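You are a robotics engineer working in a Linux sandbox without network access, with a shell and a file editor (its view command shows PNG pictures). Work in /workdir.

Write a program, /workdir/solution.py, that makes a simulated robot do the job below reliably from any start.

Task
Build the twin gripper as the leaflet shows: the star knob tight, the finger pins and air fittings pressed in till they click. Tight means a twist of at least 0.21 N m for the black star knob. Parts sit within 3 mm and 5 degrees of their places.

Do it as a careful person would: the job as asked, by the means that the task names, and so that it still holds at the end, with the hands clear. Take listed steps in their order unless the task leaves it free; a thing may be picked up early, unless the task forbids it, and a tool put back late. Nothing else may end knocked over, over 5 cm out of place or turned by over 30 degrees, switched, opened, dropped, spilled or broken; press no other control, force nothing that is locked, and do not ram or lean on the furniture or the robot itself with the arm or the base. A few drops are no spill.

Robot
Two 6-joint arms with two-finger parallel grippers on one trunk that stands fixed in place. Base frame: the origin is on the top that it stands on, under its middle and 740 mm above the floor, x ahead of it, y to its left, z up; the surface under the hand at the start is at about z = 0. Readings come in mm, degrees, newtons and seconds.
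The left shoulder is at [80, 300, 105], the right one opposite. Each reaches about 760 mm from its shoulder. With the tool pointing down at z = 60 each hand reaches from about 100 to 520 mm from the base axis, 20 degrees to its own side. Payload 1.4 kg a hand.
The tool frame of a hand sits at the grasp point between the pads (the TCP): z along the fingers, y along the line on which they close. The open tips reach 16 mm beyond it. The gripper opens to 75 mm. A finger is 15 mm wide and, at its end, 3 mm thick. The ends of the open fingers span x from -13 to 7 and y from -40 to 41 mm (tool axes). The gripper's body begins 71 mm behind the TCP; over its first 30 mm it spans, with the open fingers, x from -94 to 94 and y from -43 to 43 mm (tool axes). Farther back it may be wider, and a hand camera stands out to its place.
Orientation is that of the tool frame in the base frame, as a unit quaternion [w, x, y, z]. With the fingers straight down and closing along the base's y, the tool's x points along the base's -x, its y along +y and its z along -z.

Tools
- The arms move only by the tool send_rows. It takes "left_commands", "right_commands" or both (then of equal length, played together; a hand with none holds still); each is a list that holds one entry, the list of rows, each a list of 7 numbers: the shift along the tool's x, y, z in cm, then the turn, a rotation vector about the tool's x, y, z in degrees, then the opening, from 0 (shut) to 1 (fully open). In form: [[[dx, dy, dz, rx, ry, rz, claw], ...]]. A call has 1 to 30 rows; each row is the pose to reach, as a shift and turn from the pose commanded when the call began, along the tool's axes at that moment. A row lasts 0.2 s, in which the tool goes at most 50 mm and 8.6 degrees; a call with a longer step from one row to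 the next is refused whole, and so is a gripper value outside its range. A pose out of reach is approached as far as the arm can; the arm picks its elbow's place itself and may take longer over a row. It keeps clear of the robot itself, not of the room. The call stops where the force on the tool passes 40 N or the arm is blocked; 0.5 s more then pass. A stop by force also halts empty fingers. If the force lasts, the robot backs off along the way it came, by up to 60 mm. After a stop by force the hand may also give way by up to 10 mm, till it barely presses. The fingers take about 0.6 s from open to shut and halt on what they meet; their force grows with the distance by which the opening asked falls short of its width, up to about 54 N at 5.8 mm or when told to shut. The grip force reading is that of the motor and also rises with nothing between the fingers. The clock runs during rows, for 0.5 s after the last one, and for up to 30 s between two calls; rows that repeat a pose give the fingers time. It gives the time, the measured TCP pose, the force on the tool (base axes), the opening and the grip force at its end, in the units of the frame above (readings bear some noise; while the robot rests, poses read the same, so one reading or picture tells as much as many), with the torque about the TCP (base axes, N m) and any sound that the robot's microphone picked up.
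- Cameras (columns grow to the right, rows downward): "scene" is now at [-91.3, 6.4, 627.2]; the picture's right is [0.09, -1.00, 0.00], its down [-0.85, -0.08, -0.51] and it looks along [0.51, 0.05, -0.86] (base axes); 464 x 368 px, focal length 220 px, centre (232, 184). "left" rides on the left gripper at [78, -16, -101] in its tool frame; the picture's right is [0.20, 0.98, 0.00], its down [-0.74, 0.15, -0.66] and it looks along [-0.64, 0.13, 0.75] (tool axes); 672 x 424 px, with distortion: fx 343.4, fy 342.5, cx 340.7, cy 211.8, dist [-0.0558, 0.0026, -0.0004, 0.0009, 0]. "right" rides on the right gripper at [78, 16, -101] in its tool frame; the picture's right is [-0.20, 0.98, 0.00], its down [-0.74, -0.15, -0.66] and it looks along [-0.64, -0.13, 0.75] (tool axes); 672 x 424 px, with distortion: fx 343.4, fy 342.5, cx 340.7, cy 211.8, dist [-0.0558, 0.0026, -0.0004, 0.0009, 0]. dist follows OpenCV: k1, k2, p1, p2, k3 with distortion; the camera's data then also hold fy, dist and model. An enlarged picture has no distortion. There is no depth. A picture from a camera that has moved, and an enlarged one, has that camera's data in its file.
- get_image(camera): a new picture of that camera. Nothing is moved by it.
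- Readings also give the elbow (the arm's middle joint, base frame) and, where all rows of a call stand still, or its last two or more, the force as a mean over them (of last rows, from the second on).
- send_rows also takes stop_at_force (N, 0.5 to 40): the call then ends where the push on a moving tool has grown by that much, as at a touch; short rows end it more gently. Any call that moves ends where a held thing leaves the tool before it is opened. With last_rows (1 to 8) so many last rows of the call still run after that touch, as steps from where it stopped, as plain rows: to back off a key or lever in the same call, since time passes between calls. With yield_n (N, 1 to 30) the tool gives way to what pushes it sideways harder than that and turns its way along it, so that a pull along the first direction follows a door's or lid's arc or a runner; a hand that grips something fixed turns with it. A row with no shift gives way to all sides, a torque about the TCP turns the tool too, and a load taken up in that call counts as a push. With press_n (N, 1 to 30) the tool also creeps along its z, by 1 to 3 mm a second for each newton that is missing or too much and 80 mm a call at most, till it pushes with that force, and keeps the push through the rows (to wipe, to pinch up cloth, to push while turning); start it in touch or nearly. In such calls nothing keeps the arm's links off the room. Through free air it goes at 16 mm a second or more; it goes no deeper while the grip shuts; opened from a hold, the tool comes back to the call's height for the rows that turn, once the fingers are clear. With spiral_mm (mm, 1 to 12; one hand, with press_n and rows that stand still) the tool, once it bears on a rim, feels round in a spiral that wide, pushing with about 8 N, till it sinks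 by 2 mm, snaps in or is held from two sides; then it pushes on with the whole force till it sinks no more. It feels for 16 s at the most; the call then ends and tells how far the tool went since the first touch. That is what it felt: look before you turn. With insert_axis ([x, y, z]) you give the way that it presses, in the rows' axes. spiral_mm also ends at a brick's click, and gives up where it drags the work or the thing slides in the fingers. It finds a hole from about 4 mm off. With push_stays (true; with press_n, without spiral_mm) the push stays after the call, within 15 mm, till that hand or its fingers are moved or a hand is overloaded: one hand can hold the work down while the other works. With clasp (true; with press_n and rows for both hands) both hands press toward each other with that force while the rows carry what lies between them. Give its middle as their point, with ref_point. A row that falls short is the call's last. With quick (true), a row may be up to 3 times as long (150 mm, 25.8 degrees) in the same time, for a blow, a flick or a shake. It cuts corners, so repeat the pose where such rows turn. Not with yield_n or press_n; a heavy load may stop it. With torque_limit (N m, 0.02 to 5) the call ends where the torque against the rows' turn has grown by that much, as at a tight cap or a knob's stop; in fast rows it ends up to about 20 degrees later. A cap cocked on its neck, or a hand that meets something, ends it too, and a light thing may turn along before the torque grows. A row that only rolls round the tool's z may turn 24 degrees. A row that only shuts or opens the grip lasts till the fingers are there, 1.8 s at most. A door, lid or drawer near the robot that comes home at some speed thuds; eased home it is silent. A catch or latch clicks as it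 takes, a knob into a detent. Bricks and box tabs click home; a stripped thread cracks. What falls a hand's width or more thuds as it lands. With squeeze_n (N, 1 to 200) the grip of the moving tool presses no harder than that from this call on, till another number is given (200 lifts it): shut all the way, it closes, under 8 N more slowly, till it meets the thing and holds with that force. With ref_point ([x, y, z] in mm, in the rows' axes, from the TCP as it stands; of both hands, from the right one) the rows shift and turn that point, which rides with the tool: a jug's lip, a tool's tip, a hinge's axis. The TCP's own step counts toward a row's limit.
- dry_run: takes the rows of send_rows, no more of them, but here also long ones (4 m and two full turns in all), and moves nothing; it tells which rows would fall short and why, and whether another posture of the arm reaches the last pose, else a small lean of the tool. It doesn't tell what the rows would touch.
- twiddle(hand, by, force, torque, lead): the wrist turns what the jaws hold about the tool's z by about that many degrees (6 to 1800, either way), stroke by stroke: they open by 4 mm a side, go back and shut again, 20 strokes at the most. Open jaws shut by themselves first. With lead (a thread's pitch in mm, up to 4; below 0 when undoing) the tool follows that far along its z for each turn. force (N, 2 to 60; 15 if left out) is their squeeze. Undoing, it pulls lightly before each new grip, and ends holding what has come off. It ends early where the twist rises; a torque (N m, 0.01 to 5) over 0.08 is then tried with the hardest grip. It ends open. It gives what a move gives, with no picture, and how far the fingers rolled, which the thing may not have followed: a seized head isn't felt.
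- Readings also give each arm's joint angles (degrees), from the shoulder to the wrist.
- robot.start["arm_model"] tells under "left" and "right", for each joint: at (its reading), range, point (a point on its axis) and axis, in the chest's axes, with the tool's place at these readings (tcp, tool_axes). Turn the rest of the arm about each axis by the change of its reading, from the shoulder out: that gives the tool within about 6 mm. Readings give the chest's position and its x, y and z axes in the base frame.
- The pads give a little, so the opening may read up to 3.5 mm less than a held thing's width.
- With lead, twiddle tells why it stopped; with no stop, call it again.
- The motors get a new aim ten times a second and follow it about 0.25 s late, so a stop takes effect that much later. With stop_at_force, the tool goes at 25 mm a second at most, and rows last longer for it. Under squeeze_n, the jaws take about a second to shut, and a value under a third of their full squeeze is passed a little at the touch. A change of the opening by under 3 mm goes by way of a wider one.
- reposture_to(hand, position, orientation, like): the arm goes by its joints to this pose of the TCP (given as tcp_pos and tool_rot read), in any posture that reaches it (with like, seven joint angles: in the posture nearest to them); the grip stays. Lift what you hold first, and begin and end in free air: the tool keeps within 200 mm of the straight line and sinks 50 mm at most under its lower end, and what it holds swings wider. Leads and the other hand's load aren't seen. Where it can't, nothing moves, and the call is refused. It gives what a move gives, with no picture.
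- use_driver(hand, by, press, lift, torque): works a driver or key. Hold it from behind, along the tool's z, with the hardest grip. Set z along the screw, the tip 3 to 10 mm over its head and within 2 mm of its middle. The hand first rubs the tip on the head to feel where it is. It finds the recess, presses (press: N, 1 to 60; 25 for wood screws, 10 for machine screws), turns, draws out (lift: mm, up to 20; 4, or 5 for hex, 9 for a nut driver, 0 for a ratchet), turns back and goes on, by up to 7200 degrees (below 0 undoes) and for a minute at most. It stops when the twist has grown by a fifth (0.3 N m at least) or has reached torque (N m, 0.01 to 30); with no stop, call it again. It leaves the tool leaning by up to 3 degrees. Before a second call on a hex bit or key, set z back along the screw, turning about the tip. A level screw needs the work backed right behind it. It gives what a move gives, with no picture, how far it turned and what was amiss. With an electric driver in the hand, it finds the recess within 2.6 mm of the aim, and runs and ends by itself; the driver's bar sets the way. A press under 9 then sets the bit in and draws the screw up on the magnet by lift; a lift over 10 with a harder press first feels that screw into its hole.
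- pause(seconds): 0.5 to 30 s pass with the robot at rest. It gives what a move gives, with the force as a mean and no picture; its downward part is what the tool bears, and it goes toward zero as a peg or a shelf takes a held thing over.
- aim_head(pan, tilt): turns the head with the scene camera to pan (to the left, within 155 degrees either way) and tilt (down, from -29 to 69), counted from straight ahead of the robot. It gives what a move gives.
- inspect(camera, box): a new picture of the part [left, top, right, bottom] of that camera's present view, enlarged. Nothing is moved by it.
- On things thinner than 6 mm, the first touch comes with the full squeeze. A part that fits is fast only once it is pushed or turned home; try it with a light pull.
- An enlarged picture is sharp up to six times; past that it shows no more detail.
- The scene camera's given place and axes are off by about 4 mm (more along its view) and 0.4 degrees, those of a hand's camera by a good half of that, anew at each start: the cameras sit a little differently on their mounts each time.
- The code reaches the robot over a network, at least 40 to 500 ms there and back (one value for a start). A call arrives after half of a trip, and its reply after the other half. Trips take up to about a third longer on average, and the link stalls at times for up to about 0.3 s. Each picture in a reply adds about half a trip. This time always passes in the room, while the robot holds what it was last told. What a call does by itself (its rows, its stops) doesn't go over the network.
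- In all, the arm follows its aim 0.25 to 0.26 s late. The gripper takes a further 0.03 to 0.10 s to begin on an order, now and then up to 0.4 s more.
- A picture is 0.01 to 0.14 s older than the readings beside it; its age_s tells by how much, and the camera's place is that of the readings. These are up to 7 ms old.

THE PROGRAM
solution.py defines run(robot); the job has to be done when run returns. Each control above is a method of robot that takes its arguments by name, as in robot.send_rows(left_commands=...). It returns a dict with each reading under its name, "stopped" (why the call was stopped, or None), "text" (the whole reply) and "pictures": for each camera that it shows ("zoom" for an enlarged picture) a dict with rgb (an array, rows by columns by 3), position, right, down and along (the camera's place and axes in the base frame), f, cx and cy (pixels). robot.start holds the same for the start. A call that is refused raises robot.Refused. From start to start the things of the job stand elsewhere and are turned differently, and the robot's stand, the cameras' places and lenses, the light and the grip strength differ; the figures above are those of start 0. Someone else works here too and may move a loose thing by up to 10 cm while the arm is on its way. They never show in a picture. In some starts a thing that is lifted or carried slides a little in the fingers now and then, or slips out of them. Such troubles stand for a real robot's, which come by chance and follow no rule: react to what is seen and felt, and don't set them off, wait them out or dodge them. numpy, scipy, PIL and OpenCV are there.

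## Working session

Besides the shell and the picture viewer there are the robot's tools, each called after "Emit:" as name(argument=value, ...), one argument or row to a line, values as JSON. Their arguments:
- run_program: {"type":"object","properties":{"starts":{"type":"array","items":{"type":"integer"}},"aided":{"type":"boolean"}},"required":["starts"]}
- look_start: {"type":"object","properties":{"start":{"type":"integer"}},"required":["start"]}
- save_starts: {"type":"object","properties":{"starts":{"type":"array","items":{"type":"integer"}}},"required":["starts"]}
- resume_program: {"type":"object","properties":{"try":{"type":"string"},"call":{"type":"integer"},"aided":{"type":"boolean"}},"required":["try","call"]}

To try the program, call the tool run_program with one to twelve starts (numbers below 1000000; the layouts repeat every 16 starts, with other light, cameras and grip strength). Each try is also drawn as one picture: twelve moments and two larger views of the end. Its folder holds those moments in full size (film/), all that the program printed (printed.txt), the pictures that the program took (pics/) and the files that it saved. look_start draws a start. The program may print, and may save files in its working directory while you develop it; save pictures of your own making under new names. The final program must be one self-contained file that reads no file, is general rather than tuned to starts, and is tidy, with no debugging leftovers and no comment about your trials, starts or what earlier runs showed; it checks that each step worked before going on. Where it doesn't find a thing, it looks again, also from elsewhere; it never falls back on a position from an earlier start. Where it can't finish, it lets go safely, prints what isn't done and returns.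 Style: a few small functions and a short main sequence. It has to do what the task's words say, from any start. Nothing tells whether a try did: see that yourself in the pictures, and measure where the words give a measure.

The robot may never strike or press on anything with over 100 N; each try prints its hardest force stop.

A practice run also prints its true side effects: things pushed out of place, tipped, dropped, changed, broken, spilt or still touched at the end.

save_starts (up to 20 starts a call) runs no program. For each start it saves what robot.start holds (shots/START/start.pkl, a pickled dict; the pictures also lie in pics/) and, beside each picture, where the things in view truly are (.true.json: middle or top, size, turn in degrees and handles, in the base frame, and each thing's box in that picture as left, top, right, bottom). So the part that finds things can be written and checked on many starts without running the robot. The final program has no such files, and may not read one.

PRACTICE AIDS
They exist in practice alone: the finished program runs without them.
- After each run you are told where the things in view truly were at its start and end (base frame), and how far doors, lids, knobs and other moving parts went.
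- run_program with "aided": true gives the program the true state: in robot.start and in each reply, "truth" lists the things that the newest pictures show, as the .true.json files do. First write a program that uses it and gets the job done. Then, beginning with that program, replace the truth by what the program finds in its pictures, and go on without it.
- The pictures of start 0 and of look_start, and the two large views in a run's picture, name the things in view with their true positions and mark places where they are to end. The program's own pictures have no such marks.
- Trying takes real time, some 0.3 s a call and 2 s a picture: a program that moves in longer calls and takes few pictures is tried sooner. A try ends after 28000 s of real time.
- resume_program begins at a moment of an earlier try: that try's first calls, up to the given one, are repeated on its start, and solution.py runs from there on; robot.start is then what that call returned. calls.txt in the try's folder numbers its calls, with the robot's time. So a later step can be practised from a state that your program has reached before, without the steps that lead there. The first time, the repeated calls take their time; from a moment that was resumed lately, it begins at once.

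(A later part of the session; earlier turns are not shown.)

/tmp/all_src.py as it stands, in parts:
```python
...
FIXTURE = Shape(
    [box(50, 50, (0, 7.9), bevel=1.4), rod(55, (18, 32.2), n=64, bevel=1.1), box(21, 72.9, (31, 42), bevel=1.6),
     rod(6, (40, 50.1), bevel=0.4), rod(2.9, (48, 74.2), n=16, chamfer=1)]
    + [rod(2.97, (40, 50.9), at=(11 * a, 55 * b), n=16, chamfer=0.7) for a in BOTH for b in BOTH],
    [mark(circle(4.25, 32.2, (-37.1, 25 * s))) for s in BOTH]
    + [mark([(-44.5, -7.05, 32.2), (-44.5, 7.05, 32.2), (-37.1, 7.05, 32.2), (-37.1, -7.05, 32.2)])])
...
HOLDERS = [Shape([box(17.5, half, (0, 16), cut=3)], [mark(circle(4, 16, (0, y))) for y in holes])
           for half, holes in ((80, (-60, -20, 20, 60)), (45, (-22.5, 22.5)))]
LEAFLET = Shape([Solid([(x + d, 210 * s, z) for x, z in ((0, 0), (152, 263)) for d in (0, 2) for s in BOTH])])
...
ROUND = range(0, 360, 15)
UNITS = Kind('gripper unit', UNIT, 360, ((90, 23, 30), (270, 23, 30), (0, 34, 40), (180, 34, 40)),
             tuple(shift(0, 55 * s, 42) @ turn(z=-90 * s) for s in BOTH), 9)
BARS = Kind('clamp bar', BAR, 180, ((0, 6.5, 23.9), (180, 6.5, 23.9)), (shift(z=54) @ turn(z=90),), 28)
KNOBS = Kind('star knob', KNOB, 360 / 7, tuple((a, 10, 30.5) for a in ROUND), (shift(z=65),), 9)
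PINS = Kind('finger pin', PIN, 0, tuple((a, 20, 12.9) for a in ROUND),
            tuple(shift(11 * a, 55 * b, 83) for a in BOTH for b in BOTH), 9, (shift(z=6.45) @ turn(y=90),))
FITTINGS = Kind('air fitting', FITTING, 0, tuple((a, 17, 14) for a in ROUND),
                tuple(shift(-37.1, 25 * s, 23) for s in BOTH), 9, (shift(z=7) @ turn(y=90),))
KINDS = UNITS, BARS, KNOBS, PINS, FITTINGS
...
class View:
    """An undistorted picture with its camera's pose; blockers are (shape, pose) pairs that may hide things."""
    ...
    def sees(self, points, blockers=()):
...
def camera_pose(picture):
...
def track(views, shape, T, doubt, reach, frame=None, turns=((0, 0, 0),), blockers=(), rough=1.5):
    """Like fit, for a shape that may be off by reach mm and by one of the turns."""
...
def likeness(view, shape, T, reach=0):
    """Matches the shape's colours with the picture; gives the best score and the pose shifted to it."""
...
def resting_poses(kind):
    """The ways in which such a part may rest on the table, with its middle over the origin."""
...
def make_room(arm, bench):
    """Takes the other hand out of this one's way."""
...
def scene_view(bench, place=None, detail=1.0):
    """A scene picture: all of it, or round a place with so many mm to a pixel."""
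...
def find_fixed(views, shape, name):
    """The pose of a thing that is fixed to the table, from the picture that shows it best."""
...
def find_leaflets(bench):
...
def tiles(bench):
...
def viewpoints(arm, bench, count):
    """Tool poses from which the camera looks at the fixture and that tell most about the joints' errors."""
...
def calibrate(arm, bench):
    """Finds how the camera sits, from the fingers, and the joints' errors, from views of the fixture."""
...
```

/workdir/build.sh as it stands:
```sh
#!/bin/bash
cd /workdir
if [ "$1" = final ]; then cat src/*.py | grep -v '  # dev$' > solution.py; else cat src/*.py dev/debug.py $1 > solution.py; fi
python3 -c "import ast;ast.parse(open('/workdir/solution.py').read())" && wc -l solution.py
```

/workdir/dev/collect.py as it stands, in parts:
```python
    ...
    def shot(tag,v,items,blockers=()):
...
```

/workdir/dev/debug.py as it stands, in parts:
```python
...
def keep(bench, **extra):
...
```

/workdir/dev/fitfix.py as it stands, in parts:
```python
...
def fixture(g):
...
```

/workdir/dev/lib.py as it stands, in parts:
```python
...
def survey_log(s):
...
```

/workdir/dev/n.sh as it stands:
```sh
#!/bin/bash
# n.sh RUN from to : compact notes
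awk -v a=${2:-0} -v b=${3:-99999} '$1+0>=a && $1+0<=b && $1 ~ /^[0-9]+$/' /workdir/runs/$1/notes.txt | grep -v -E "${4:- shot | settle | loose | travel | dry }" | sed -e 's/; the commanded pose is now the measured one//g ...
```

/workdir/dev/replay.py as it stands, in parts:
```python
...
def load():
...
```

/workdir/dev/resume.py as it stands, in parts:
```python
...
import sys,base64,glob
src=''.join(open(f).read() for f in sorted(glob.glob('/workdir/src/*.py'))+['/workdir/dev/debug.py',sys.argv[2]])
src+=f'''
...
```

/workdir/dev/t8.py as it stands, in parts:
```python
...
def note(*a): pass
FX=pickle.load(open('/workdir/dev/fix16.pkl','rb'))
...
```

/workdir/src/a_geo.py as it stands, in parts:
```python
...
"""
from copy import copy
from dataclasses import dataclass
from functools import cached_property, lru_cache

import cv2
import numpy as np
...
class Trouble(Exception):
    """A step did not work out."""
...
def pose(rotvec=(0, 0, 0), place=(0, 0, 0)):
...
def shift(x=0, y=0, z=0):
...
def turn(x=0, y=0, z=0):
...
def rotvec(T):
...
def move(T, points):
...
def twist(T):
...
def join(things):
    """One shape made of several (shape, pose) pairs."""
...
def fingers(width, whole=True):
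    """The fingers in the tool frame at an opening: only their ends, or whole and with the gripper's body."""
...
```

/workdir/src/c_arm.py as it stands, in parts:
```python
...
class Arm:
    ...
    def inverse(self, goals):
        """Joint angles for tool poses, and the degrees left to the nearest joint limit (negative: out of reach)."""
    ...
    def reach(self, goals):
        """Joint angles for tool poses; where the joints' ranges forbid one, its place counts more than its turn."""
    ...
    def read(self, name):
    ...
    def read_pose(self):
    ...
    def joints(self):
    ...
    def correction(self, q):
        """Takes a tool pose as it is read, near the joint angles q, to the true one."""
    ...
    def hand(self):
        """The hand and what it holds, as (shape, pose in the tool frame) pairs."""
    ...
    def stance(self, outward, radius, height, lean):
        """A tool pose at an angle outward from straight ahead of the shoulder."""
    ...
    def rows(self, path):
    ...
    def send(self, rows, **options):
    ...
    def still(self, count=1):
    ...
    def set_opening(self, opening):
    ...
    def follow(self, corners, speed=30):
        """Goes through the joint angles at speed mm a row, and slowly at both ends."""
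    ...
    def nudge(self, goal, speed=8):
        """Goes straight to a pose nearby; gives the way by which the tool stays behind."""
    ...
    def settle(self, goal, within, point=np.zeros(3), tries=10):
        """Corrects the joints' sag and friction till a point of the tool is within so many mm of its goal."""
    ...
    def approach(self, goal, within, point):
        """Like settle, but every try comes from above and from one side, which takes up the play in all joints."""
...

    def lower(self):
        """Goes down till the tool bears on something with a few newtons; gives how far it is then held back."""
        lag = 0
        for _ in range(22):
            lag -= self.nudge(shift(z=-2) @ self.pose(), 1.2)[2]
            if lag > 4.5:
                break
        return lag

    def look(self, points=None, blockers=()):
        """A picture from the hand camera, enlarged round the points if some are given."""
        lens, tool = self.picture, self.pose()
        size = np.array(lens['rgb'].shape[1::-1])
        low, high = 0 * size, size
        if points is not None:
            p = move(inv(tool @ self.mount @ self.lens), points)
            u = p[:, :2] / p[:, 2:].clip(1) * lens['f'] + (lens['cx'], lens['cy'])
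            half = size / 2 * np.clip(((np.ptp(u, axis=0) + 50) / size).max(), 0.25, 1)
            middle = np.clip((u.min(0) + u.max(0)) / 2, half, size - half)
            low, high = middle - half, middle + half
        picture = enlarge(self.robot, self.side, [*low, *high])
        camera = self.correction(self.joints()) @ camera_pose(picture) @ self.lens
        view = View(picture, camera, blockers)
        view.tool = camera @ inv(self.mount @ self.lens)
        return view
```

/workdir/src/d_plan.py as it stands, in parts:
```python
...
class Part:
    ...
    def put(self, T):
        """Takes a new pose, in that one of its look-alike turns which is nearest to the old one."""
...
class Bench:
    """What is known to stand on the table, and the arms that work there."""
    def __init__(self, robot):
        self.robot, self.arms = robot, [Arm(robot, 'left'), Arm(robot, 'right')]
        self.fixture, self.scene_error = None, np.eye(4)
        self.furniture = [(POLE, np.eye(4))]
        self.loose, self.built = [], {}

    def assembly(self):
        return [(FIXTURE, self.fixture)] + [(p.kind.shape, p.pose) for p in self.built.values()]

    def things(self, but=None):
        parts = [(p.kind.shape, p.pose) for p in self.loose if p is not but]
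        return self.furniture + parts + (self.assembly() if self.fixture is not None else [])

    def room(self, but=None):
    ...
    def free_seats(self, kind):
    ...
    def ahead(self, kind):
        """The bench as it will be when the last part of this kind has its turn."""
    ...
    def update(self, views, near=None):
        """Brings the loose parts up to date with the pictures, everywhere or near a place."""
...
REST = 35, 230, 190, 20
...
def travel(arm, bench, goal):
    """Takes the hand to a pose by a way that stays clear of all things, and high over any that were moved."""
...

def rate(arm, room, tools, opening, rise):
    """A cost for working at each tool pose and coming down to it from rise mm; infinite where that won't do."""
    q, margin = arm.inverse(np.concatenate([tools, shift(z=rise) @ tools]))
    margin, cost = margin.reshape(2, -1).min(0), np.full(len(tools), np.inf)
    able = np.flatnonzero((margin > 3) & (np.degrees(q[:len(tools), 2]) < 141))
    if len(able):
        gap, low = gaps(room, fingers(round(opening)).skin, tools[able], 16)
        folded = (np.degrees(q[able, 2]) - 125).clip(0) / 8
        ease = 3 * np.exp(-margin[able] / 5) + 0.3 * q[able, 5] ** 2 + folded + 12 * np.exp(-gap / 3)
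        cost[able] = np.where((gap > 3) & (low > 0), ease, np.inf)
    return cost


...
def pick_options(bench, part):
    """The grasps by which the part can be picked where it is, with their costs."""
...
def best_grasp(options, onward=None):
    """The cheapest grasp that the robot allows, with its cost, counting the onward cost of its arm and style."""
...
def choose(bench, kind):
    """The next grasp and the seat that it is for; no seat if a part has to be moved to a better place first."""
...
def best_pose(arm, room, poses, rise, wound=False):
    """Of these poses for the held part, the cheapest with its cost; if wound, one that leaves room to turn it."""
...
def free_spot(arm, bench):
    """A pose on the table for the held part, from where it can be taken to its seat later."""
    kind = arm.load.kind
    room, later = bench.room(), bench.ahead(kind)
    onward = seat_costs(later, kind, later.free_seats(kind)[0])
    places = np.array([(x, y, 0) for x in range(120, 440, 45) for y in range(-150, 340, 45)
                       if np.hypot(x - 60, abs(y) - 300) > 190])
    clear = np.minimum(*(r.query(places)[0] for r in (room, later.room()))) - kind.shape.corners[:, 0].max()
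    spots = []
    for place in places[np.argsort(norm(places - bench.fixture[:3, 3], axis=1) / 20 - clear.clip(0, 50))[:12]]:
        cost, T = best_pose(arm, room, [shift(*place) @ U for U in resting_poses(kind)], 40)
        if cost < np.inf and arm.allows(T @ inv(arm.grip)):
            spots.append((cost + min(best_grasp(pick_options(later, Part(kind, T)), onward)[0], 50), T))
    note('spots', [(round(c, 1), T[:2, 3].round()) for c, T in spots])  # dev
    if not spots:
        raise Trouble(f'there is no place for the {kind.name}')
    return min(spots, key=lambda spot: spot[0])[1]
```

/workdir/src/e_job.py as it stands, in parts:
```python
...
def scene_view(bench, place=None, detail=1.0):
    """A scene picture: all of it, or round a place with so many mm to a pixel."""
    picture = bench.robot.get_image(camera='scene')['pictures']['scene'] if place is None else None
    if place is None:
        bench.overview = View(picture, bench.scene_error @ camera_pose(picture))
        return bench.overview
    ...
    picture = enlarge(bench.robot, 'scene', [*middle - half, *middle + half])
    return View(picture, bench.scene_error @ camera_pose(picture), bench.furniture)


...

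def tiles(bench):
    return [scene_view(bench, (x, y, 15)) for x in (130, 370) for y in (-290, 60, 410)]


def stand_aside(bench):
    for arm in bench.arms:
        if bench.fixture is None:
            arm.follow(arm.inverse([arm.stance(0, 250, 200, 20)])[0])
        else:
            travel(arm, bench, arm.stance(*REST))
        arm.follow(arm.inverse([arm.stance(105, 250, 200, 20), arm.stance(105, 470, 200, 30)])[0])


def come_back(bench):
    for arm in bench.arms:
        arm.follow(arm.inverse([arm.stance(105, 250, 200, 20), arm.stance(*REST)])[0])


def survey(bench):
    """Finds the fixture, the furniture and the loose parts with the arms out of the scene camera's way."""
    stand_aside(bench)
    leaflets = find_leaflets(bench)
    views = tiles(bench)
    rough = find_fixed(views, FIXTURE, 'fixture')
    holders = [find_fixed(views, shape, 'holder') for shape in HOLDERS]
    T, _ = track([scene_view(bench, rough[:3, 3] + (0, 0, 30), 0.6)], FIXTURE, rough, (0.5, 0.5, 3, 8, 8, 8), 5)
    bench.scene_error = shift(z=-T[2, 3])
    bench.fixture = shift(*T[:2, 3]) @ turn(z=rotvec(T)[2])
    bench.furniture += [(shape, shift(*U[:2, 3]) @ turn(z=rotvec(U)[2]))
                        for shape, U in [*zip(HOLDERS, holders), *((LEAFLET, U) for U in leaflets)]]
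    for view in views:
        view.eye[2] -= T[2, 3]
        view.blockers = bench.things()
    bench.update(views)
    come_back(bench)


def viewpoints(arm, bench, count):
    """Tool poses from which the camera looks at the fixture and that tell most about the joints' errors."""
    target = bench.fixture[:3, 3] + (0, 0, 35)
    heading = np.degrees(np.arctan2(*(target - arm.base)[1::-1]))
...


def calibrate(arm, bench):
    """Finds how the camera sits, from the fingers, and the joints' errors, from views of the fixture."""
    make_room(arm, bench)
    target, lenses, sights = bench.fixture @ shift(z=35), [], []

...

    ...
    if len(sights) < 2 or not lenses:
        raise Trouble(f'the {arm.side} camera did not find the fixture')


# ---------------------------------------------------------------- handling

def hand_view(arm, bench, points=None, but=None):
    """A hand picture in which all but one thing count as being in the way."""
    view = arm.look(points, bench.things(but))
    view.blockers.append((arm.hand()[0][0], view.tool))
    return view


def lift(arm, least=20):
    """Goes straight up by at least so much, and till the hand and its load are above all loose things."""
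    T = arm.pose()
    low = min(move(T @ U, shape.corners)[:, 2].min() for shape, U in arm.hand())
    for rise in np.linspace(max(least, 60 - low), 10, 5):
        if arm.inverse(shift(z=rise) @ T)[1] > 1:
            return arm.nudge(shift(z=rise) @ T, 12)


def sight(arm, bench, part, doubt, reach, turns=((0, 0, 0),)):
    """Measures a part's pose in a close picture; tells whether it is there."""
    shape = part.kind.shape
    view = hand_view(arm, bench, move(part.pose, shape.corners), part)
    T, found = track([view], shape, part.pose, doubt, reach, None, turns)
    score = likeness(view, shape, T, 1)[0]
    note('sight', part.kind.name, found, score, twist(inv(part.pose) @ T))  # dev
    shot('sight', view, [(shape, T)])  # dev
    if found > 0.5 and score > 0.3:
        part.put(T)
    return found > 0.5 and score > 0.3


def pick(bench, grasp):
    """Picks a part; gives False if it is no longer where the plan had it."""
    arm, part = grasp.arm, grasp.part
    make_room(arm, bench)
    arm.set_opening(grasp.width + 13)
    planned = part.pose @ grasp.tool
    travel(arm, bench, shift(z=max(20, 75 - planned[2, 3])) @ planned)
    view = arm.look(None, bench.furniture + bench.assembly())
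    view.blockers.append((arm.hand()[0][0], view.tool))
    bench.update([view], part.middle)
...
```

```bash
cd /workdir && cat > /tmp/ed.py <<'E'
def sub(path, old, new, count=1):
    s=open(path).read(); assert old in s, (path, old); open(path,'w').write(s.replace(old,new,count))
def between_(path, a, b, new):
    s=open(path).read(); i=s.index(a); j=s.index(b,i) if b else len(s); open(path,'w').write(s[:i]+new+s[j:])
A,B,C,D,J,F=('/workdir/src/'+n+'.py' for n in ('a_geo','b_vis','c_arm','d_plan','e_job','f_build'))
E
cp /tmp/ed.py dev/ed.py; python3 - <<'E'
exec(open('/workdir/dev/ed.py').read())
between_(C,"    def lower(self)","    def look(",'''    def lower(self):
        """Goes down till the tool bears on something with a few newtons, and eases that off again."""
        lag = 0
        for _ in range(22):
            lag -= self.nudge(shift(z=-2) @ self.pose(), 1.2)[2]
            if lag > 4.5:
                break
        self.nudge(shift(z=lag - 2) @ self.pose())

''')
sub(D,"[shift(*place) @ U for U in resting_poses(kind)]","[shift(*place) @ turn(z=a) for a in ROUND]")
sub(D,"        self.loose, self.built = [], {}\n","        self.loose, self.built, self.tight = [], {}, False\n        self.overview, self.pans = None, cycle((0, 20, -20))\n")
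sub(A,"from functools import cached_property, lru_cache\n","from functools import cached_property, lru_cache\nfrom itertools import cycle\n")
sub(D,"def rate(arm",'''def rest(arm, bench):
    """Takes the hand to where it is in nobody's way."""
    if norm(twist(inv(arm.pose()) @ arm.stance(*REST))) > 30:
        travel(arm, bench, arm.stance(*REST))


def rate(arm''')
sub(J,"    return View(picture, bench.scene_error @ camera_pose(picture), bench.furniture)","    return View(picture, bench.scene_error @ camera_pose(picture), bench.fixed())")
sub(D,"""        return [(FIXTURE, self.fixture)] + [(p.kind.shape, p.pose) for p in self.built.values()]

    def things(self, but=None):
        parts = [(p.kind.shape, p.pose) for p in self.loose if p is not but]
        return self.furniture + parts + (self.assembly() if self.fixture is not None else [])
""","""        return [(FIXTURE, self.fixture)] + [(p.kind.shape, p.pose) for p in self.built.values() if p is not but]

    def fixed(self, but=None):
        return self.furniture + (self.assembly(but) if self.fixture is not None else [])

    def things(self, but=None):
        return self.fixed(but) + [(p.kind.shape, p.pose) for p in self.loose if p is not but]
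""")
sub(D,"def assembly(self):","def assembly(self, but=None):")
between_(J,"def tiles(bench)","def viewpoints(",'''def tiles(bench):
    """Close scene pictures of the whole bench, each time with the head turned another way."""
    bench.robot.aim_head(pan=next(bench.pans), tilt=60)
    scene_view(bench)
    return [scene_view(bench, (x, y, 15)) for x in (130, 370) for y in (-290, 60, 410)]


def stand_aside(bench):
    for arm in bench.arms:
        arm.follow(arm.reach([arm.stance(outward, 250, 200, 20) for outward in (10, 105)] + [arm.stance(105, 470, 200, 30)]))


def come_back(bench):
    for arm in bench.arms:
        arm.follow(arm.reach([arm.stance(105, 250, 200, 20), arm.stance(*REST)]))


def survey(bench):
    """Finds the fixture, the furniture and the loose parts with the arms out of the scene camera's way."""
    stand_aside(bench)
    leaflets = find_leaflets(bench)
    views = tiles(bench)
    come_back(bench)
    rough = find_fixed(views, FIXTURE, 'fixture')
    holders = [find_fixed(views, shape, 'holder') for shape in HOLDERS]
    T, _ = track([scene_view(bench, rough[:3, 3] + (0, 0, 30), 0.6)], FIXTURE, rough, (0.5, 0.5, 3, 8, 8, 8), 5)
    bench.scene_error = shift(z=-T[2, 3])
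    bench.fixture = shift(*T[:2, 3]) @ turn(z=rotvec(T)[2])
    bench.furniture += [(shape, shift(*U[:2, 3]) @ turn(z=rotvec(U)[2]))
                        for shape, U in [*zip(HOLDERS, holders), *((LEAFLET, U) for U in leaflets)]]
    for view in views:
        view.eye[2] -= T[2, 3]
        view.blockers = bench.fixed()
    bench.update(views)


def glance(arm, bench, near=None):
    """Brings the loose parts up to date with a picture from the hand camera."""
    view = arm.look(None, bench.fixed())
    view.blockers.append((arm.hand()[0][0], view.tool))
    bench.update([view], near)
    shot('glance', view, [(p.kind.shape, p.pose) for p in bench.loose])  # dev


def search(bench):
    """Looks for parts that are missing: with the scene camera, then with the hand cameras from several places."""
    if any(map(bench.missing, KINDS)):
        stand_aside(bench)
        bench.update(tiles(bench))
        come_back(bench)
    for arm in bench.arms:
        for outward, aside in LOOKOUTS:
            if any(map(bench.missing, KINDS)):
                travel(arm, bench, arm.stance(outward, 260, 170, 10) @ turn(z=-arm.sign * aside))
                glance(arm, bench)
        rest(arm, bench)


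LOOKOUTS = (25, 0), (-10, 90), (-25, 0), (-65, 0), (-20, -90)


''')
sub(J,"    make_room(arm, bench)\n    target, lenses","    target, lenses")
sub(J,"def calibrate(arm, bench):","def calibrate(bench, arm):")
sub(J,"""        raise Trouble(f'the {arm.side} camera did not find the fixture')
""","""        raise Trouble(f'the {arm.side} camera did not find the fixture')
    rest(arm, bench)
""")
between_(J,"\n\n# ---------------------------------------------------------------- handling",None,"")
open(F,'w').write('''

# ---------------------------------------------------------------- handling

def lift(arm, least=38):
    """Goes straight up by at least so much, and till the hand and its load are above all loose things."""
    T = arm.pose()
    low = min(move(T @ U, shape.corners)[:, 2].min() for shape, U in arm.hand())
    arm.nudge(shift(z=max(least, 60 - low)) @ T, 12)


def sight(arm, bench, part, doubt, reach, turns=((0, 0, 0),)):
    """Measures a part's pose in a close picture; tells whether it is there."""
    shape = part.kind.shape
    view = arm.look(move(part.pose, shape.corners), bench.things(but=part))
    view.blockers.append((arm.hand()[0][0], view.tool))
    T, found = track([view], shape, part.pose, doubt, reach, None, turns)
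    score = likeness(view, shape, T, 1)[0]
    note('sight', part.kind.name, found, score, twist(inv(part.pose) @ T))  # dev
    shot('sight', view, [(shape, T)])  # dev
    if found > 0.45 and score > 0.3:
        part.put(T)
    return found > 0.45 and score > 0.3


def sight_load(arm, bench, view):
    """Measures how the part sits in the fingers."""
    kind, blockers = arm.load.kind, [(arm.hand()[0][0], view.tool), *bench.assembly()]
    frame, arm.load.pose = view.tool @ shift(z=8), view.tool @ arm.grip
    for spread in (24, 60):
        turns = [(0, a, 0) for a in range(-spread, spread + 1, 6)] + [(0, 0, a) for a in (-16, -8, 8, 16) if kind is KNOBS]
        doubt = 1, spread / 3, 8 if kind is KNOBS else 1.5, spread / 6, 1, spread / 6
        T, found = track([view], kind.shape, arm.load.pose, doubt, spread / 3, frame, turns, blockers)
        note('load', found, twist(inv(frame) @ T @ inv(arm.grip) @ shift(z=8)))  # dev
        shot('load', view, [(kind.shape, T)])  # dev
        if found > 0.45:
            arm.load.put(T)
            arm.grip = inv(view.tool) @ arm.load.pose
            return
    raise Trouble(f'the {kind.name} was not seen in the fingers')


def sight_seat(arm, bench, seat):
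    """Measures the held part and where its seat is, as this hand sees it from here."""
    kind = arm.load.kind
    close = arm.look(np.vstack([move(T, kind.shape.corners) for T in (arm.pose() @ arm.grip, shift(z=kind.depth) @ seat)]))
    sight_load(arm, bench, close)
    views = [arm.look(), close]
    blockers = [(shape, close.tool @ T) for shape, T in arm.hand()] + [(p.kind.shape, p.pose) for p in bench.loose]
    T, found = track(views, join(bench.assembly()), np.eye(4), (1, 1, 1, 3, 3, 3), 6, shift(*seat[:3, 3]), blockers=blockers)
    note('seat', found, twist(inv(seat) @ T @ seat))  # dev
    shot('seat', views[0], [(join(bench.assembly()), T)], blockers)  # dev
    if found < 0.4:
        raise Trouble('the fixture was not seen')
    return T @ seat


def pick(bench, grasp):
    """Picks a part, after looking from above and from close by whether it still stands as the plan has it."""
    arm, part = grasp.arm, grasp.part
    rise = max(20, 75 - (part.pose @ grasp.tool)[2, 3])
    arm.set_opening(grasp.width + 13)
    travel(arm, bench, shift(z=rise) @ part.pose @ grasp.tool)
    glance(arm, bench, part.middle)
    if part not in bench.loose or rate(arm, bench.room(part), (part.pose @ grasp.tool)[None], arm.opening, rise, 1) == np.inf:
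        raise Trouble(f'the {part.kind.name} is not where it was')
    arm.settle(shift(z=max(20, rise - 10)) @ part.pose @ grasp.tool, 2.5)
    arm.nudge(shift(z=7) @ part.pose @ grasp.tool)
    bench.loose.remove(part)
    if not sight(arm, bench, part, (1, 1, 3, 4, 4, 3), 5):
        raise Trouble(f'the {part.kind.name} has gone')
    arm.settle(part.pose @ grasp.tool, 0.8, (0, 0, 11.5))
    arm.grip = inv(arm.pose()) @ part.pose
    arm.set_opening(0)
    note('gripped', arm.read('grip_width'), arm.read('finger_force'), twist(arm.grip))  # dev
    if abs(arm.read('grip_width') - grasp.width + 1.5) > 3.5:
        raise Trouble(f'the fingers did not get the {part.kind.name}')
    arm.load = part
    lift(arm, 20)


def let_go(arm):
    arm.load = None
    arm.set_opening(max(arm.read('grip_width'), 12) + 9)
    lift(arm)


def set_down(arm, bench):
    """Stands the held part on a free spot of the table."""
    part = arm.load
    sight_load(arm, bench, arm.look(move(arm.pose() @ arm.grip, part.kind.shape.corners)))
    spot = free_spot(arm, bench)
    travel(arm, bench, shift(z=50) @ spot @ inv(arm.grip))
    glance(arm, bench, spot[:3, 3])
    if rate(arm, bench.room(), (spot @ inv(arm.grip))[None], arm.read('grip_width') + 8, 40, 1) == np.inf:
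        raise Trouble(f'the place for the {part.kind.name} is taken')
    arm.settle(shift(z=25) @ spot @ inv(arm.grip), 3)
    sight_load(arm, bench, arm.look(move(arm.pose() @ arm.grip, part.kind.shape.corners)))
    arm.approach(shift(z=7) @ spot @ inv(arm.grip), 1, arm.grip[:3, 3])
    arm.lower()
    part.pose = arm.pose() @ arm.grip
    bench.loose.append(part)
    let_go(arm)


def press(arm, force, **options):
    down = arm.read_pose()[:3, :3].T @ inv(arm.correction(arm.joints()))[:3, :3] @ (0, 0, -1)
    arm.send(arm.still(2), press_n=force, insert_axis=[float(v) for v in down], **options)


def roll(arm, centre, angle, step=7, **options):
    """Turns the hand clockwise round an upright axis; tells whether the arm could go the whole angle."""
    about = shift(*centre)
    angles = np.linspace(0, angle, int(abs(angle) / step) + 2)[1:]
    q, margin = arm.inverse([about @ turn(z=-a) @ inv(about) @ arm.pose() for a in angles])
    q = q[:np.argmax(np.r_[margin, 0] < 4)]
    for start in range(0, len(q), 20):
        arm.send(arm.rows(q[start:start + 20]), **options)
        if arm.reading['stopped']:
            break
    note('roll', angle, len(q), 'Mz', arm.read('torque')[2], 'w', arm.read('grip_width'))  # dev
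    return len(q) == len(angles)


def is_fast(arm):
    """Tries the held part with a light pull."""
    lag = arm.nudge(shift(z=11) @ arm.pose(), 3)[2]
    note('pull', lag, arm.read('wrist_force'))  # dev
    if lag > 8:
        arm.nudge(shift(z=-10) @ arm.pose(), 3)
    return lag > 8


def is_seated(T, seat):
    miss = twist(inv(seat) @ T)
    note('seated', miss)  # dev
    return norm(miss[:3]) < 5 and norm(miss[3:]) < 3


def take_home(arm, bench, seat):
    """Turns or presses on a part that has entered its seat; tells whether it will stay there."""
    kind = arm.load.kind
    if kind is KNOBS:
        roll(arm, (arm.pose() @ arm.grip)[:3, 3], 240, press_n=4, torque_limit=0.3)
        return is_fast(arm)
    if kind in (PINS, FITTINGS):
        press(arm, 30, spiral_mm=2)
        return 'snap' in arm.reading.get('heard', '') or is_fast(arm)
    press(arm, 5)
    seen = sight_seat(arm, bench, seat)
    return is_seated(arm.pose() @ arm.grip, seen)


def bring_over(arm, bench, index):
    """Carries the held part to above its seat; gives the seat, in the look-alike turn that suits the arm."""
    kind = arm.load.kind
    seats = [bench.fixture @ kind.seats[index] @ turn(z=a) for a in range(0, 360, kind.period if kind.period > 90 else 10)]
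    cost, seat = best_pose(arm, bench.room(), seats, kind.depth + 12, kind is KNOBS)
    if cost == np.inf:
        raise Trouble(f'the {kind.name} cannot be brought to its seat')
    travel(arm, bench, shift(z=kind.depth + 15) @ seat @ inv(arm.grip))
    return seat


def insert(arm, bench, index):
    """Aligns the held part by eye and lowers it into its seat, trying round about if it lands on the rim."""
    part, kind = arm.load, arm.load.kind
    for count in range(12):
        if count == 0 or kind is KNOBS and arm.joints()[5] < 0:
            seat = bring_over(arm, bench, index)
            seen = sight_seat(arm, bench, seat)
        arm.settle(seen @ shift(z=kind.depth + 7) @ inv(arm.grip), 2, arm.grip[:3, 3])
        seen = sight_seat(arm, bench, seat)
        aside = 0.7 * count ** 0.5 * np.array([np.cos(2.4 * count), np.sin(2.4 * count)])
        arm.approach(seen @ shift(*aside, kind.depth + 2.5) @ inv(arm.grip), 0.6, arm.grip[:3, 3])
        arm.lower()
        height = (inv(seen) @ arm.pose() @ arm.grip)[2, 3]
        note('TAP', kind.name, count, twist(inv(seen) @ arm.pose() @ arm.grip))  # dev
        keep(bench, seen=seen, seat=seat, side=arm.side, index=index)  # dev
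        if height < kind.entered + (count > 2 and kind not in (UNITS, BARS)) * 3 and take_home(arm, bench, seat):
            break
    else:
        raise Trouble(f'the {kind.name} does not go in')
    let_go(arm)
    part.pose = seen
    if kind in (UNITS, BARS) and not (sight(arm, bench, part, (3,) * 6, 10) and is_seated(part.pose, seen)):
        bench.loose.append(part)
        raise Trouble(f'the {kind.name} did not stay in its seat')
    part.pose = seat
    bench.built[kind, index] = part


# ---------------------------------------------------------------- the job

def clear_ahead(bench):
    """Moves those parts to a free spot that the growing assembly would put out of reach."""
    for part in [p for p in bench.loose if norm(p.middle - bench.fixture[:3, 3]) < 220]:
        grasp = not pick_options(bench.ahead(part.kind), part) and best_grasp(pick_options(bench, part))[1]
        if grasp:
            pick(bench, grasp)
            set_down(grasp.arm, bench)
            rest(grasp.arm, bench)


def install(bench, kind):
    """Fills all the seats of one kind of part."""
    for _ in range(4 + 2 * len(kind.seats)):
        if not bench.free_seats(kind):
            return
        keep(bench)  # dev
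        search(bench)
        grasp, index = choose(bench, kind)
        note('PLAN', kind.name, index, grasp.arm.side, grasp.style, grasp.cost, grasp.part.middle)  # dev
        pick(bench, grasp)
        if index is None:
            set_down(grasp.arm, bench)
        else:
            insert(grasp.arm, bench, index)
        rest(grasp.arm, bench)
    raise Trouble(f'the {kind.name} does not get to its seat')


def stroke(arm, knob):
    """Turns the held knob as far as the wrist goes; tells whether it resists with twice the twist that is asked."""
    roll(arm, knob.middle, 240, torque_limit=0.25)
    snug, twists = arm.reading['stopped'], []
    while snug and roll(arm, knob.middle, 6, 2, torque_limit=1):
        twists.append(arm.read('torque')[2])
        if len(twists) >= 3 and np.median(twists[-3:]) >= 0.42:
            return True
        snug = len(twists) < 8 or np.median(twists[-5:]) > 0.13
    return False


def tighten(bench):
    """Runs the knob down the thread stroke by stroke, till it is tight."""
    knob = bench.built[KNOBS, 0]
    arm = min(bench.arms, key=lambda arm: norm(arm.base - knob.middle))

    def over(height, heading):
        return shift(*knob.pose[:3, 3]) @ turn(z=heading) @ shift(z=height) @ turn(y=180)

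    keep(bench)  # dev
    arm.set_opening(40)
    start = over(56, np.degrees(np.arctan2(*(knob.middle - arm.base)[1::-1])))
    travel(arm, bench, start)
    arm.settle(start, 3, tries=3)
    for _ in range(20):
        arm.set_opening(40)
        roll(arm, knob.middle, -240)
        if not sight(arm, bench, knob, (2, 2, 10, 3, 3, 4), 8, [(0, 0, a) for a in range(-24, 25, 8)]):
            raise Trouble('the star knob was not seen on the stud')
        arm.settle(over(21.5, rotvec(arm.pose() @ turn(y=180))[2]), 1, (0, 0, 11.5), 4)
        arm.set_opening(0)
        if stroke(arm, knob):
            bench.tight, knob.pose = True, bench.fixture @ KNOBS.seats[0]
            let_go(arm)
            return rest(arm, bench)
    raise Trouble('the star knob does not get tight')


def clear_up(bench):
    """Puts down what the hands still hold and takes them away."""
    for arm in bench.arms:
        if arm.load and arm.read('grip_width') > 8:
            lift(arm, 20)
            set_down(arm, bench)
        elif arm.pose()[2, 3] < 160 or arm.load:
            let_go(arm)
        rest(arm, bench)


def persist(step, bench, *details):
    """Runs a step; where it meets with trouble, clears up and runs it anew."""
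    for count in range(8):
        try:
            if count:
                clear_up(bench)
            return step(bench, *details)
        except Trouble as trouble:
            print(f'Trouble: {trouble}.')
            note('TROUBLE', trouble)  # dev
    raise Trouble(f'{step.__name__} did not work out')


def run(robot):
    bench = Bench(robot)
    try:
        persist(survey, bench)
        for arm in bench.arms:
            persist(calibrate, bench, arm)
        persist(clear_ahead, bench)
        for kind in KINDS:
            persist(install, bench, kind)
            if kind is KNOBS:
                persist(tighten, bench)
        print('The twin gripper is built.')
    except Trouble:
        undone = [f'{len(bench.free_seats(kind))} x {kind.name}' for kind in KINDS if bench.free_seats(kind)]
        print('Not done:', ', '.join(undone + ['tightening the star knob'] * (not bench.tight)))
        with suppress(Trouble):
            persist(clear_up, bench)
''')
sub(A,"from copy import copy\n","from contextlib import suppress\nfrom copy import copy\n")
sub(D,"def rate(arm, room, tools, opening, rise):","def rate(arm, room, tools, opening, rise, least=3):")
sub(D,"(margin > 3) & (np.deg","(margin > least) & (np.deg")
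sub(D,"np.where((gap > 3) & (low > 0), ease","np.where((gap > least) & (low > least - 3), ease")
E
./build.sh && cat > /tmp/t.py <<'E'
__name__='x'; exec(open('/workdir/dev/t8.py').read())
st,P=survey_log(0)
class R: start=st
b=Bench(R)
xs,ys=np.meshgrid(np.arange(20,500,30),np.arange(600,-461,-20),indexing='ij'); pts=np.c_[xs.ravel(),ys.ravel(),np.full(xs.size,15)].astype(float)
n=np.zeros(len(pts),int)
for arm in b.arms:
    for o,a in LOOKOUTS:
        T=arm.stance(o,260,170,10)@turn(z=-arm.sign*a); q,m=arm.inverse(T); print(arm.side,o,a,m,np.degrees(q[0]))
        v=View(arm.picture,T@arm.mount,[(fingers(25),T)]); n+=v.sees(pts)&(norm(pts-v.eye,axis=1)<520)
for r in n.reshape(xs.shape)[::-1]: print(''.join(map(str,r)))
for s in range(16):
    F=FX[s]; c=np.array([F[0,3],F[1,3],0]); arm=min(b.arms,key=lambda a:norm(a.base-c)); h=np.degrees(np.arctan2(*(c-arm.base)[1::-1]))
    print(s,c,[(arm.inverse([shift(*c)@turn(z=h+a)@shift(z=z)@turn(y=180) for a in range(-120,121,5)])[1]>4).sum()*5 for z in (87,94,121)])
E
python3 /tmp/t.py
```

```text
1442 solution.py
left 25 0 [11.4] [-24.99  -1.42  94.81  76.6   90.     0.01]
left -10 90 [12.06] [ -0.77 -10.05 104.27  75.94  88.14  79.4 ]
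left -25 0 [11.4] [25.01 -1.42 94.81 76.6  90.    0.01]
left -65 0 [11.4] [65.01 -1.42 94.81 76.6  90.    0.01]
left -20 -90 [12.06] [ 30.77 -10.06 104.29  75.94  91.86 -79.38]
right 25 0 [11.41] [-25.01  -1.41  94.82  76.59  90.    -0.01]
right -10 90 [12.08] [ -0.78 -10.07 104.32  75.92  88.14  79.38]
right -25 0 [11.41] [24.99 -1.41 94.82 76.59 90.   -0.01]
right -65 0 [11.41] [64.99 -1.41 94.82 76.59 90.   -0.01]
right -20 -90 [12.07] [ 30.79 -10.04 104.29  75.93  91.86 -79.37]
001111123333333333312124555666666655542121333333333332
000111102333333333312234556666666665544221333333333320
110011111133333333232344345566666554344323233333333211
222222222122233322243344444555455544444344222333222122
222222222223332222343444443444444434445434322223332222
222222222222122223343444544456665444544434332222122222
111111111100111111223345456556665565454332211111100111
111111110011111111221114444456665434441112211111111001
111111101111111111221112333322222343321112211111111110
111110111111111223332222233332223332222223332211111111
001011111111111223332222222333233322222223332211111111
001111111111111223322222222234443222222223322211111111
011111111111111211122222222234443222222222112211111111
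001111111111110111111222222333433332222211111111111111
000111111110000111111112222233233222221111111100011111
000011111000000111111111122222222222111111111100000111
0 [285.57  70.25   0.  ] [np.int64(245), np.int64(245), np.int64(245)]
1 [236.94 168.58   0.  ] [np.int64(245), np.int64(245), np.int64(245)]
2 [283.88  73.71   0.  ] [np.int64(245), np.int64(245), np.int64(245)]
3 [280.48  20.32   0.  ] [np.int64(245), np.int64(245), np.int64(245)]
4 [281.51 -29.32   0.  ] [np.int64(245), np.int64(245), np.int64(245)]
5 [280.58  69.71   0.  ] [np.int64(245), np.int64(245), np.int64(245)]
6 [285.89  64.71   0.  ] [np.int64(245), np.int64(245), np.int64(245)]
7 [ 274.25 -131.25    0.  ] [np.int64(245), np.int64(245), np.int64(245)]
8 [222.92  19.46   0.  ] [np.int64(245), np.int64(245), np.int64(245)]
9 [280.57  30.93   0.  ] [np.int64(245), np.int64(245), np.int64(245)]
10 [282.29 118.85   0.  ] [np.int64(245), np.int64(245), np.int64(245)]
11 [265.58 171.09   0.  ] [np.int64(245), np.int64(245), np.int64(245)]
12 [286.68 120.68   0.  ] [np.int64(245), np.int64(245), np.int64(245)]
13 [276.32 -24.88   0.  ] [np.int64(245), np.int64(245), np.int64(245)]
14 [ 275.98 -124.      0.  ] [np.int64(245), np.int64(245), np.int64(245)]
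15 [285.86  17.65   0.  ] [np.int64(245), np.int64(245), np.int64(245)]
```

```bash
cd /workdir && python3 - <<'E'
exec(open('/workdir/dev/ed.py').read())
sub(F,"""    arm.set_opening(max(arm.read('grip_width'), 12) + 9)
""","""    arm.set_opening(arm.opening or max(arm.read('grip_width'), 12) + 9)
""")
E
./build.sh && python3 -m pyflakes solution.py 2>&1 | head
```

```text
1442 solution.py
python3.13: No module named pyflakes
```

Emit:
run_program(
  starts=[32,40],
)

```text
start 32: the program ran to its end; ended at 522 s after 256 calls; force stops 0; side effects: none; picture: runs/023_start32/film.png
truly, at the start (base frame, mm): blue gripper unit middle [265.0, 334.0, 25.0], turned 36.0 degrees; blue gripper unit middle [186.0, 198.0, 25.0], turned 143.0 degrees; red clamp bar middle [389.0, -52.0, 6.0], turned -66.0 degrees; orange finger pin middle [155.0, -224.0, 19.0], turned -74.0 degrees; black star knob middle [409.0, 53.0, 10.0], turned -87.0 degrees; green lens middle [320.0, -425.0, 19.0], turned -90.0 degrees; yellow lamp unit middle [235.0, -340.0, 19.0], turned -90.0 degrees; red lamp unit middle [325.0, -510.0, 19.0], turned -90.0 degrees; leaflet middle [550.0, -56.0, 133.0], turned -93.0 degrees; black terminal base middle [230.0, -510.0, 15.0], turned -90.0 degrees; leaflet middle [549.0, -630.0, 133.0], turned -90.0 degrees; scrap tray middle [235.0, 630.0, 14.0], turned -90.0 degrees
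truly, at the end (base frame, mm): blue gripper unit middle [230.0, 388.0, 20.0], turned 44.0 degrees; blue gripper unit middle [280.0, 20.0, 67.0], turned 90.0 degrees; red clamp bar middle [389.0, -52.0, 6.0], turned -66.0 degrees; orange finger pin middle [155.0, -224.0, 19.0], turned -74.0 degrees; black star knob middle [409.0, 53.0, 10.0], turned -87.0 degrees; white top cap middle [225.0, -425.0, 9.0], turned -90.0 degrees; green lens middle [320.0, -425.0, 19.0], turned -90.0 degrees; black terminal base middle [230.0, -510.0, 15.0], turned -90.0 degrees; yellow lamp unit middle [235.0, -340.0, 19.0], turned -90.0 degrees; red lamp unit middle [325.0, -510.0, 19.0], turned -90.0 degrees; scrap tray middle [235.0, 630.0, 14.0], turned -90.0 degrees; leaflet middle [549.0, -630.0, 133.0], turned -90.0 degrees; leaflet middle [449.0, 790.0, 133.0], turned -90.0 degrees
Trouble: the left arm was stopped in row 1 (left hand): the held thing left the tool; the commanded pose is now the measured one.
Trouble: the gripper unit has gone.
Trouble: the gripper unit has gone.
Trouble: the gripper unit has gone.
Trouble: the gripper unit has gone.
Trouble: the gripper unit has gone.
Trouble: the gripper unit has gone.
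Trouble: the gripper unit has gone.
Not done: 1 x gripper unit, 1 x clamp bar, 1 x star knob, 4 x finger pin, 2 x air fitting, tightening the star knob

start 40: the program ran to its end; ended at 1282 s after 611 calls; force stops 0; side effects: none; picture: runs/023_start40/film.png
truly, at the start (base frame, mm): blue gripper unit middle [190.0, 160.0, 25.0], turned 26.0 degrees; blue gripper unit middle [300.0, 256.0, 25.0], turned -165.0 degrees; red clamp bar middle [196.0, -94.0, 6.0], turned -42.0 degrees; orange finger pin middle [357.0, -162.0, 19.0], turned 119.0 degrees; black star knob middle [117.0, 9.0, 10.0], turned 156.0 degrees; leaflet middle [494.0, 72.0, 133.0], turned -91.0 degrees; white top cap middle [175.0, -475.0, 9.0], turned -90.0 degrees; red lamp unit middle [275.0, -560.0, 19.0], turned -90.0 degrees; black terminal base middle [180.0, -560.0, 15.0], turned -90.0 degrees; scrap tray middle [185.0, 580.0, 14.0], turned -90.0 degrees; leaflet middle [499.0, -680.0, 133.0], turned -90.0 degrees; leaflet middle [399.0, 740.0, 133.0], turned -90.0 degrees
truly, at the end (base frame, mm): blue gripper unit middle [230.0, 69.0, 67.0], turned -90.0 degrees; blue gripper unit middle [230.0, -29.0, 67.0], turned 89.0 degrees; red clamp bar middle [230.0, 20.0, 59.0], turned -92.0 degrees; orange finger pin middle [241.0, 75.0, 102.0], turned -161.0 degrees; orange finger pin middle [218.0, 75.0, 102.0], turned -170.0 degrees; orange finger pin middle [218.0, -35.0, 102.0], turned -43.0 degrees; black star knob middle [230.0, 20.0, 75.0], turned -138.0 degrees; brass air fitting middle [193.0, 45.0, 37.0], turned -4.0 degrees; brass air fitting middle [193.0, -5.0, 37.0], turned 91.0 degrees; green lens middle [270.0, -475.0, 19.0],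 turned -90.0 degrees; yellow lamp unit middle [185.0, -390.0, 19.0], turned -90.0 degrees; white top cap middle [175.0, -475.0, 9.0], turned -90.0 degrees; red lamp unit middle [275.0, -560.0, 19.0], turned -90.0 degrees; black terminal base middle [180.0, -560.0, 15.0], turned -90.0 degrees; leaflet middle [399.0, 740.0, 133.0], turned -90.0 degrees; leaflet middle [499.0, -680.0, 133.0], turned -90.0 degrees
Trouble: the air fitting is not where it was.
The twin gripper is built.
```

```bash
cd /workdir
dev/n.sh 023_start32 40 135 " shot | settle | loose | travel | dry | approach " 200; echo; grep -E "PLAN|TAP|seated|pull|TROUBLE|spots|roll 6|heard" runs/023_start40/notes.txt | sed -e 's/; the commanded pose is now the measured one//g' -e 's/  */ /g' | cut -c1-190
```

```text
 40 sight right 0.45 0.90 [-0.43 -0.37 0.11 0.75 0.23 0.59] [ 0.01 0.14 0.27 0.43 -2.88 2.13]
 40 errors [ -0.92 0.62 -0.83 -0.19 0.94 1.15 -0.39 -0.16 -0.01 -10.47 -2.63 0.06] 0.51
 42 sight right 0.46 0.91 [-0.33 -0.21 0.13 0.02 -1.92 0.02] [ 0.02 0.15 0.27 0.41 -2.88 2.14]
 42 errors [ -1.03 0.49 -0.59 -0.45 0.97 1.06 -0.38 -0.03 -0.01 -11.45 -2.15 0.7 ] 0.79
 44 sight right 0.45 0.85 [ 0.46 0.29 -0.29 0.12 -1.06 -0.42] [ 0.01 0.14 0.28 0.43 -2.87 2.13]
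 44 errors [-0.79 0.21 -0.69 -0.25 0.96 1.26 -0.64 -0.03 -0.01 -9.86 -2.87 0.13] 0.87
 46 PLAN gripper unit 0 right (20, 270) 1.39 [187.44 195.15 25.12]
 53 sight gripper unit 0.72 0.89 [ 0.23 -0.03 -0.07 -1.44 -0.48 -0.23]
 56 gripped 29.50 53.90 [-116.47 -116.02 20.41 8.35 0.14 33.82]
 59 load 0.75 [-0.4 0.16 0.11 0.89 -0.27 0.02]
 60 seat 0.73 [ 0.35 0.06 -0.12 -3.28 -0.87 0.35]
 62 load 0.77 [ 0.03 0.02 0.05 -0. 0.01 0.01]
 63 seat 0.76 [ 0.23 0.28 -0.05 -2.86 -0.81 0.42]
 75 TAP gripper unit 0 [-0.37 -0.56 -0.12 -0.01 0.44 0.48]
 76 > {'press_n': 5} [] F [-0.2, 0.4, 3.9] w 29.50 t 169.10
 77 load 0.72 [ 0.03 -0. -0.05 0.1 0.04 -0.11]
 78 seat 0.73 [ 0.3 0.39 -0.1 -2.64 -0.4 0.17]
 78 seated [-0.44 -0.48 0.06 -0.08 0.37 0.4 ]
 81 sight gripper unit 0.80 0.89 [ 0.78 0.28 -0.3 -0.51 0.86 -0.01]
 81 seated [ 0.78 0.28 -0.3 -0.51 0.86 -0.01]
 83 PLAN gripper unit 1 left (0, 0) 1.15 [272.01 334.4 25.91]
 89 sight gripper unit 0.90 0.90 [-0.24 0.52 0.17 0.48 -0.58 -0.38]
 94 gripped 39.40 53.70 [ -0.3 -179.85 -0.01 0.69 0.42 45.88]
 96 > {} ['stopped in row 1 (left hand): the held thing left the tool'] F [0.4, -0.2, -0.7] w 0.00 t 194.80
 96 TROUBLE the left arm was stopped in row 1 (left hand): the held thing left the tool
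 114 PLAN gripper unit 1 left (0, 90) 1.06 [240.99 376.84 25.39]
 120 sight gripper unit 0.15 0.57 [-1.78 -1.99 2.38 3.33 -1.92 1.91]
 120 TROUBLE the gripper unit has gone

 71 spots [(np.float64(3.1), array([300., 165.])), (np.float64(51.3), array([345., 75.])), (np.float64(1.3), array([120., -60.])), (np.float64(2.9), array([345., -15.])), (np.float64(51.0), 
 89 PLAN gripper unit 0 left (10, 180) 1.42 [301.86 252.97 24.99]
 112 TAP gripper unit 0 [-0.14 0.7 0.21 -0.66 0.07 9.85]
 129 TAP gripper unit 1 [-0.25 -0.14 -0.09 1.17 -0.2 1.51]
 132 seated [-0.53 0.04 0.09 1.19 -0.34 1.18]
 135 seated [ 0.25 -1.94 -0.34 0.34 -0.12 -0.64]
 136 PLAN gripper unit 1 right (20, 90) 1.48 [192.03 157.8 25.5 ]
 168 TAP gripper unit 0 [-0.01 0.53 -0.01 0.01 -0.25 -0.09]
 171 seated [-0.07 0.71 -0.15 -0.07 -0.17 -0. ]
 174 seated [-1.01 0.12 0.18 0.44 -1.07 -0.34]
 176 PLAN clamp bar 0 left (10, 0) 0.44 [119.46 -59.7 7.64]
 218 TAP clamp bar 0 [-0.39 0.41 -0.13 -0.09 -1.04 0.75]
 221 seated [-0.87 0.54 -0.27 0.87 -0.3 0.99]
 224 seated [-0.01 -1.19 0.12 -0.7 -0.33 -0.43]
 226 PLAN star knob 0 left (0, 0) 0.12 [117.62 9.18 9.73]
 254 TAP star knob 0 [ 0.34 0.15 0.29 -0.47 0.71 6.69]
 257 pull 10.83 [-0.8, 2.0, -2.8]
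 341 roll 6 4 Mz 0.18 w 29.20
 342 roll 6 4 Mz 0.20 w 29.20
 343 roll 6 4 Mz 0.29 w 29.20
 344 roll 6 4 Mz 0.27 w 29.20
 345 roll 6 4 Mz 0.33 w 29.20
 346 roll 6 4 Mz 0.55 w 29.20
 347 roll 6 4 Mz 0.47 w 29.20
 352 PLAN finger pin 2 left (-10, 0) 1.22 [248.56 115.9 18.87]
 374 TAP finger pin 0 [ 0.09 0.04 -0.09 0.56 -0.01 10.48]
 383 TAP finger pin 1 [ 0.43 0.13 0.04 -0.72 0.91 10.97]
 395 TAP finger pin 2 [-0.07 0.25 0.21 -0.72 -1.68 7.35]
 396 > send_rows {'press_n': 30, 'spiral_mm': 2} ['the left tool went since the first touch: [-1.6, 0.9, -5.4]', 'heard: snap', 'stopped in row 2 (left hand): it sank and bears again, or is 
 401 PLAN finger pin 3 left (20, 0) 1.48 [ 224.28 -187.05 18.2 ]
 432 TAP finger pin 0 [-0.54 0.02 -0.17 -0.22 -0.09 6.05]
 433 > send_rows {'press_n': 30, 'spiral_mm': 2} ['the left tool went since the first touch: [-1.1, 1.4, -6.0]', 'heard: snap', 'stopped in row 2 (left hand): it sank and bears again, or is 
 437 PLAN finger pin 0 right (0, 0) 0.35 [ 366.03 -165.29 17.32]
 465 TAP finger pin 0 [-0.4 0.67 0.28 -1.02 0.41 7.2 ]
 466 > send_rows {'press_n': 30, 'spiral_mm': 2} ['the right tool went since the first touch: [-0.7, -0.5, -5.8]', 'heard: snap', 'stopped in row 2 (right hand): it sank and bears again, or 
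 471 PLAN finger pin 1 left (-10, 0) 0.54 [104.85 103.06 19.14]
 498 TAP finger pin 0 [ 0.34 -0.1 0.08 -1.47 0.13 7.42]
 499 > send_rows {'press_n': 30, 'spiral_mm': 2} ['the left tool went since the first touch: [-0.7, 0.3, -5.2]', 'heard: snap', 'stopped in row 2 (left hand): it sank and bears again, or is 
 503 PLAN air fitting 0 right (-30, 0) 3.61 [279.22 -69.38 14.42]
 506 TROUBLE the air fitting is not where it was
 522 PLAN air fitting 0 right (-20, 0) 3.70 [281.86 -68.51 15.02]
 548 > send_rows {} ['heard: snap'] F [-1.0, -0.1, 3.8] w 12.50 t 1127.60
 549 TAP air fitting 0 [-0. 0.08 0.18 -0.75 0.18 0.51]
 551 pull 10.12 [-3.8, -2.0, 2.0]
 556 PLAN air fitting 1 right (-10, 0) 1.15 [361.54 -75.09 14.9 ]
 586 TAP air fitting 0 [-0.15 -0.17 -0.11 -0.1 -0.53 10.11]
 603 > send_rows {} ['heard: snap'] F [1.0, -0.5, 3.5] w 12.50 t 1246.40
 604 TAP air fitting 1 [-0.23 -0.26 -0.08 1.21 -0.65 0.09]
 606 pull 10.40 [-2.6, -3.1, 3.1]
```

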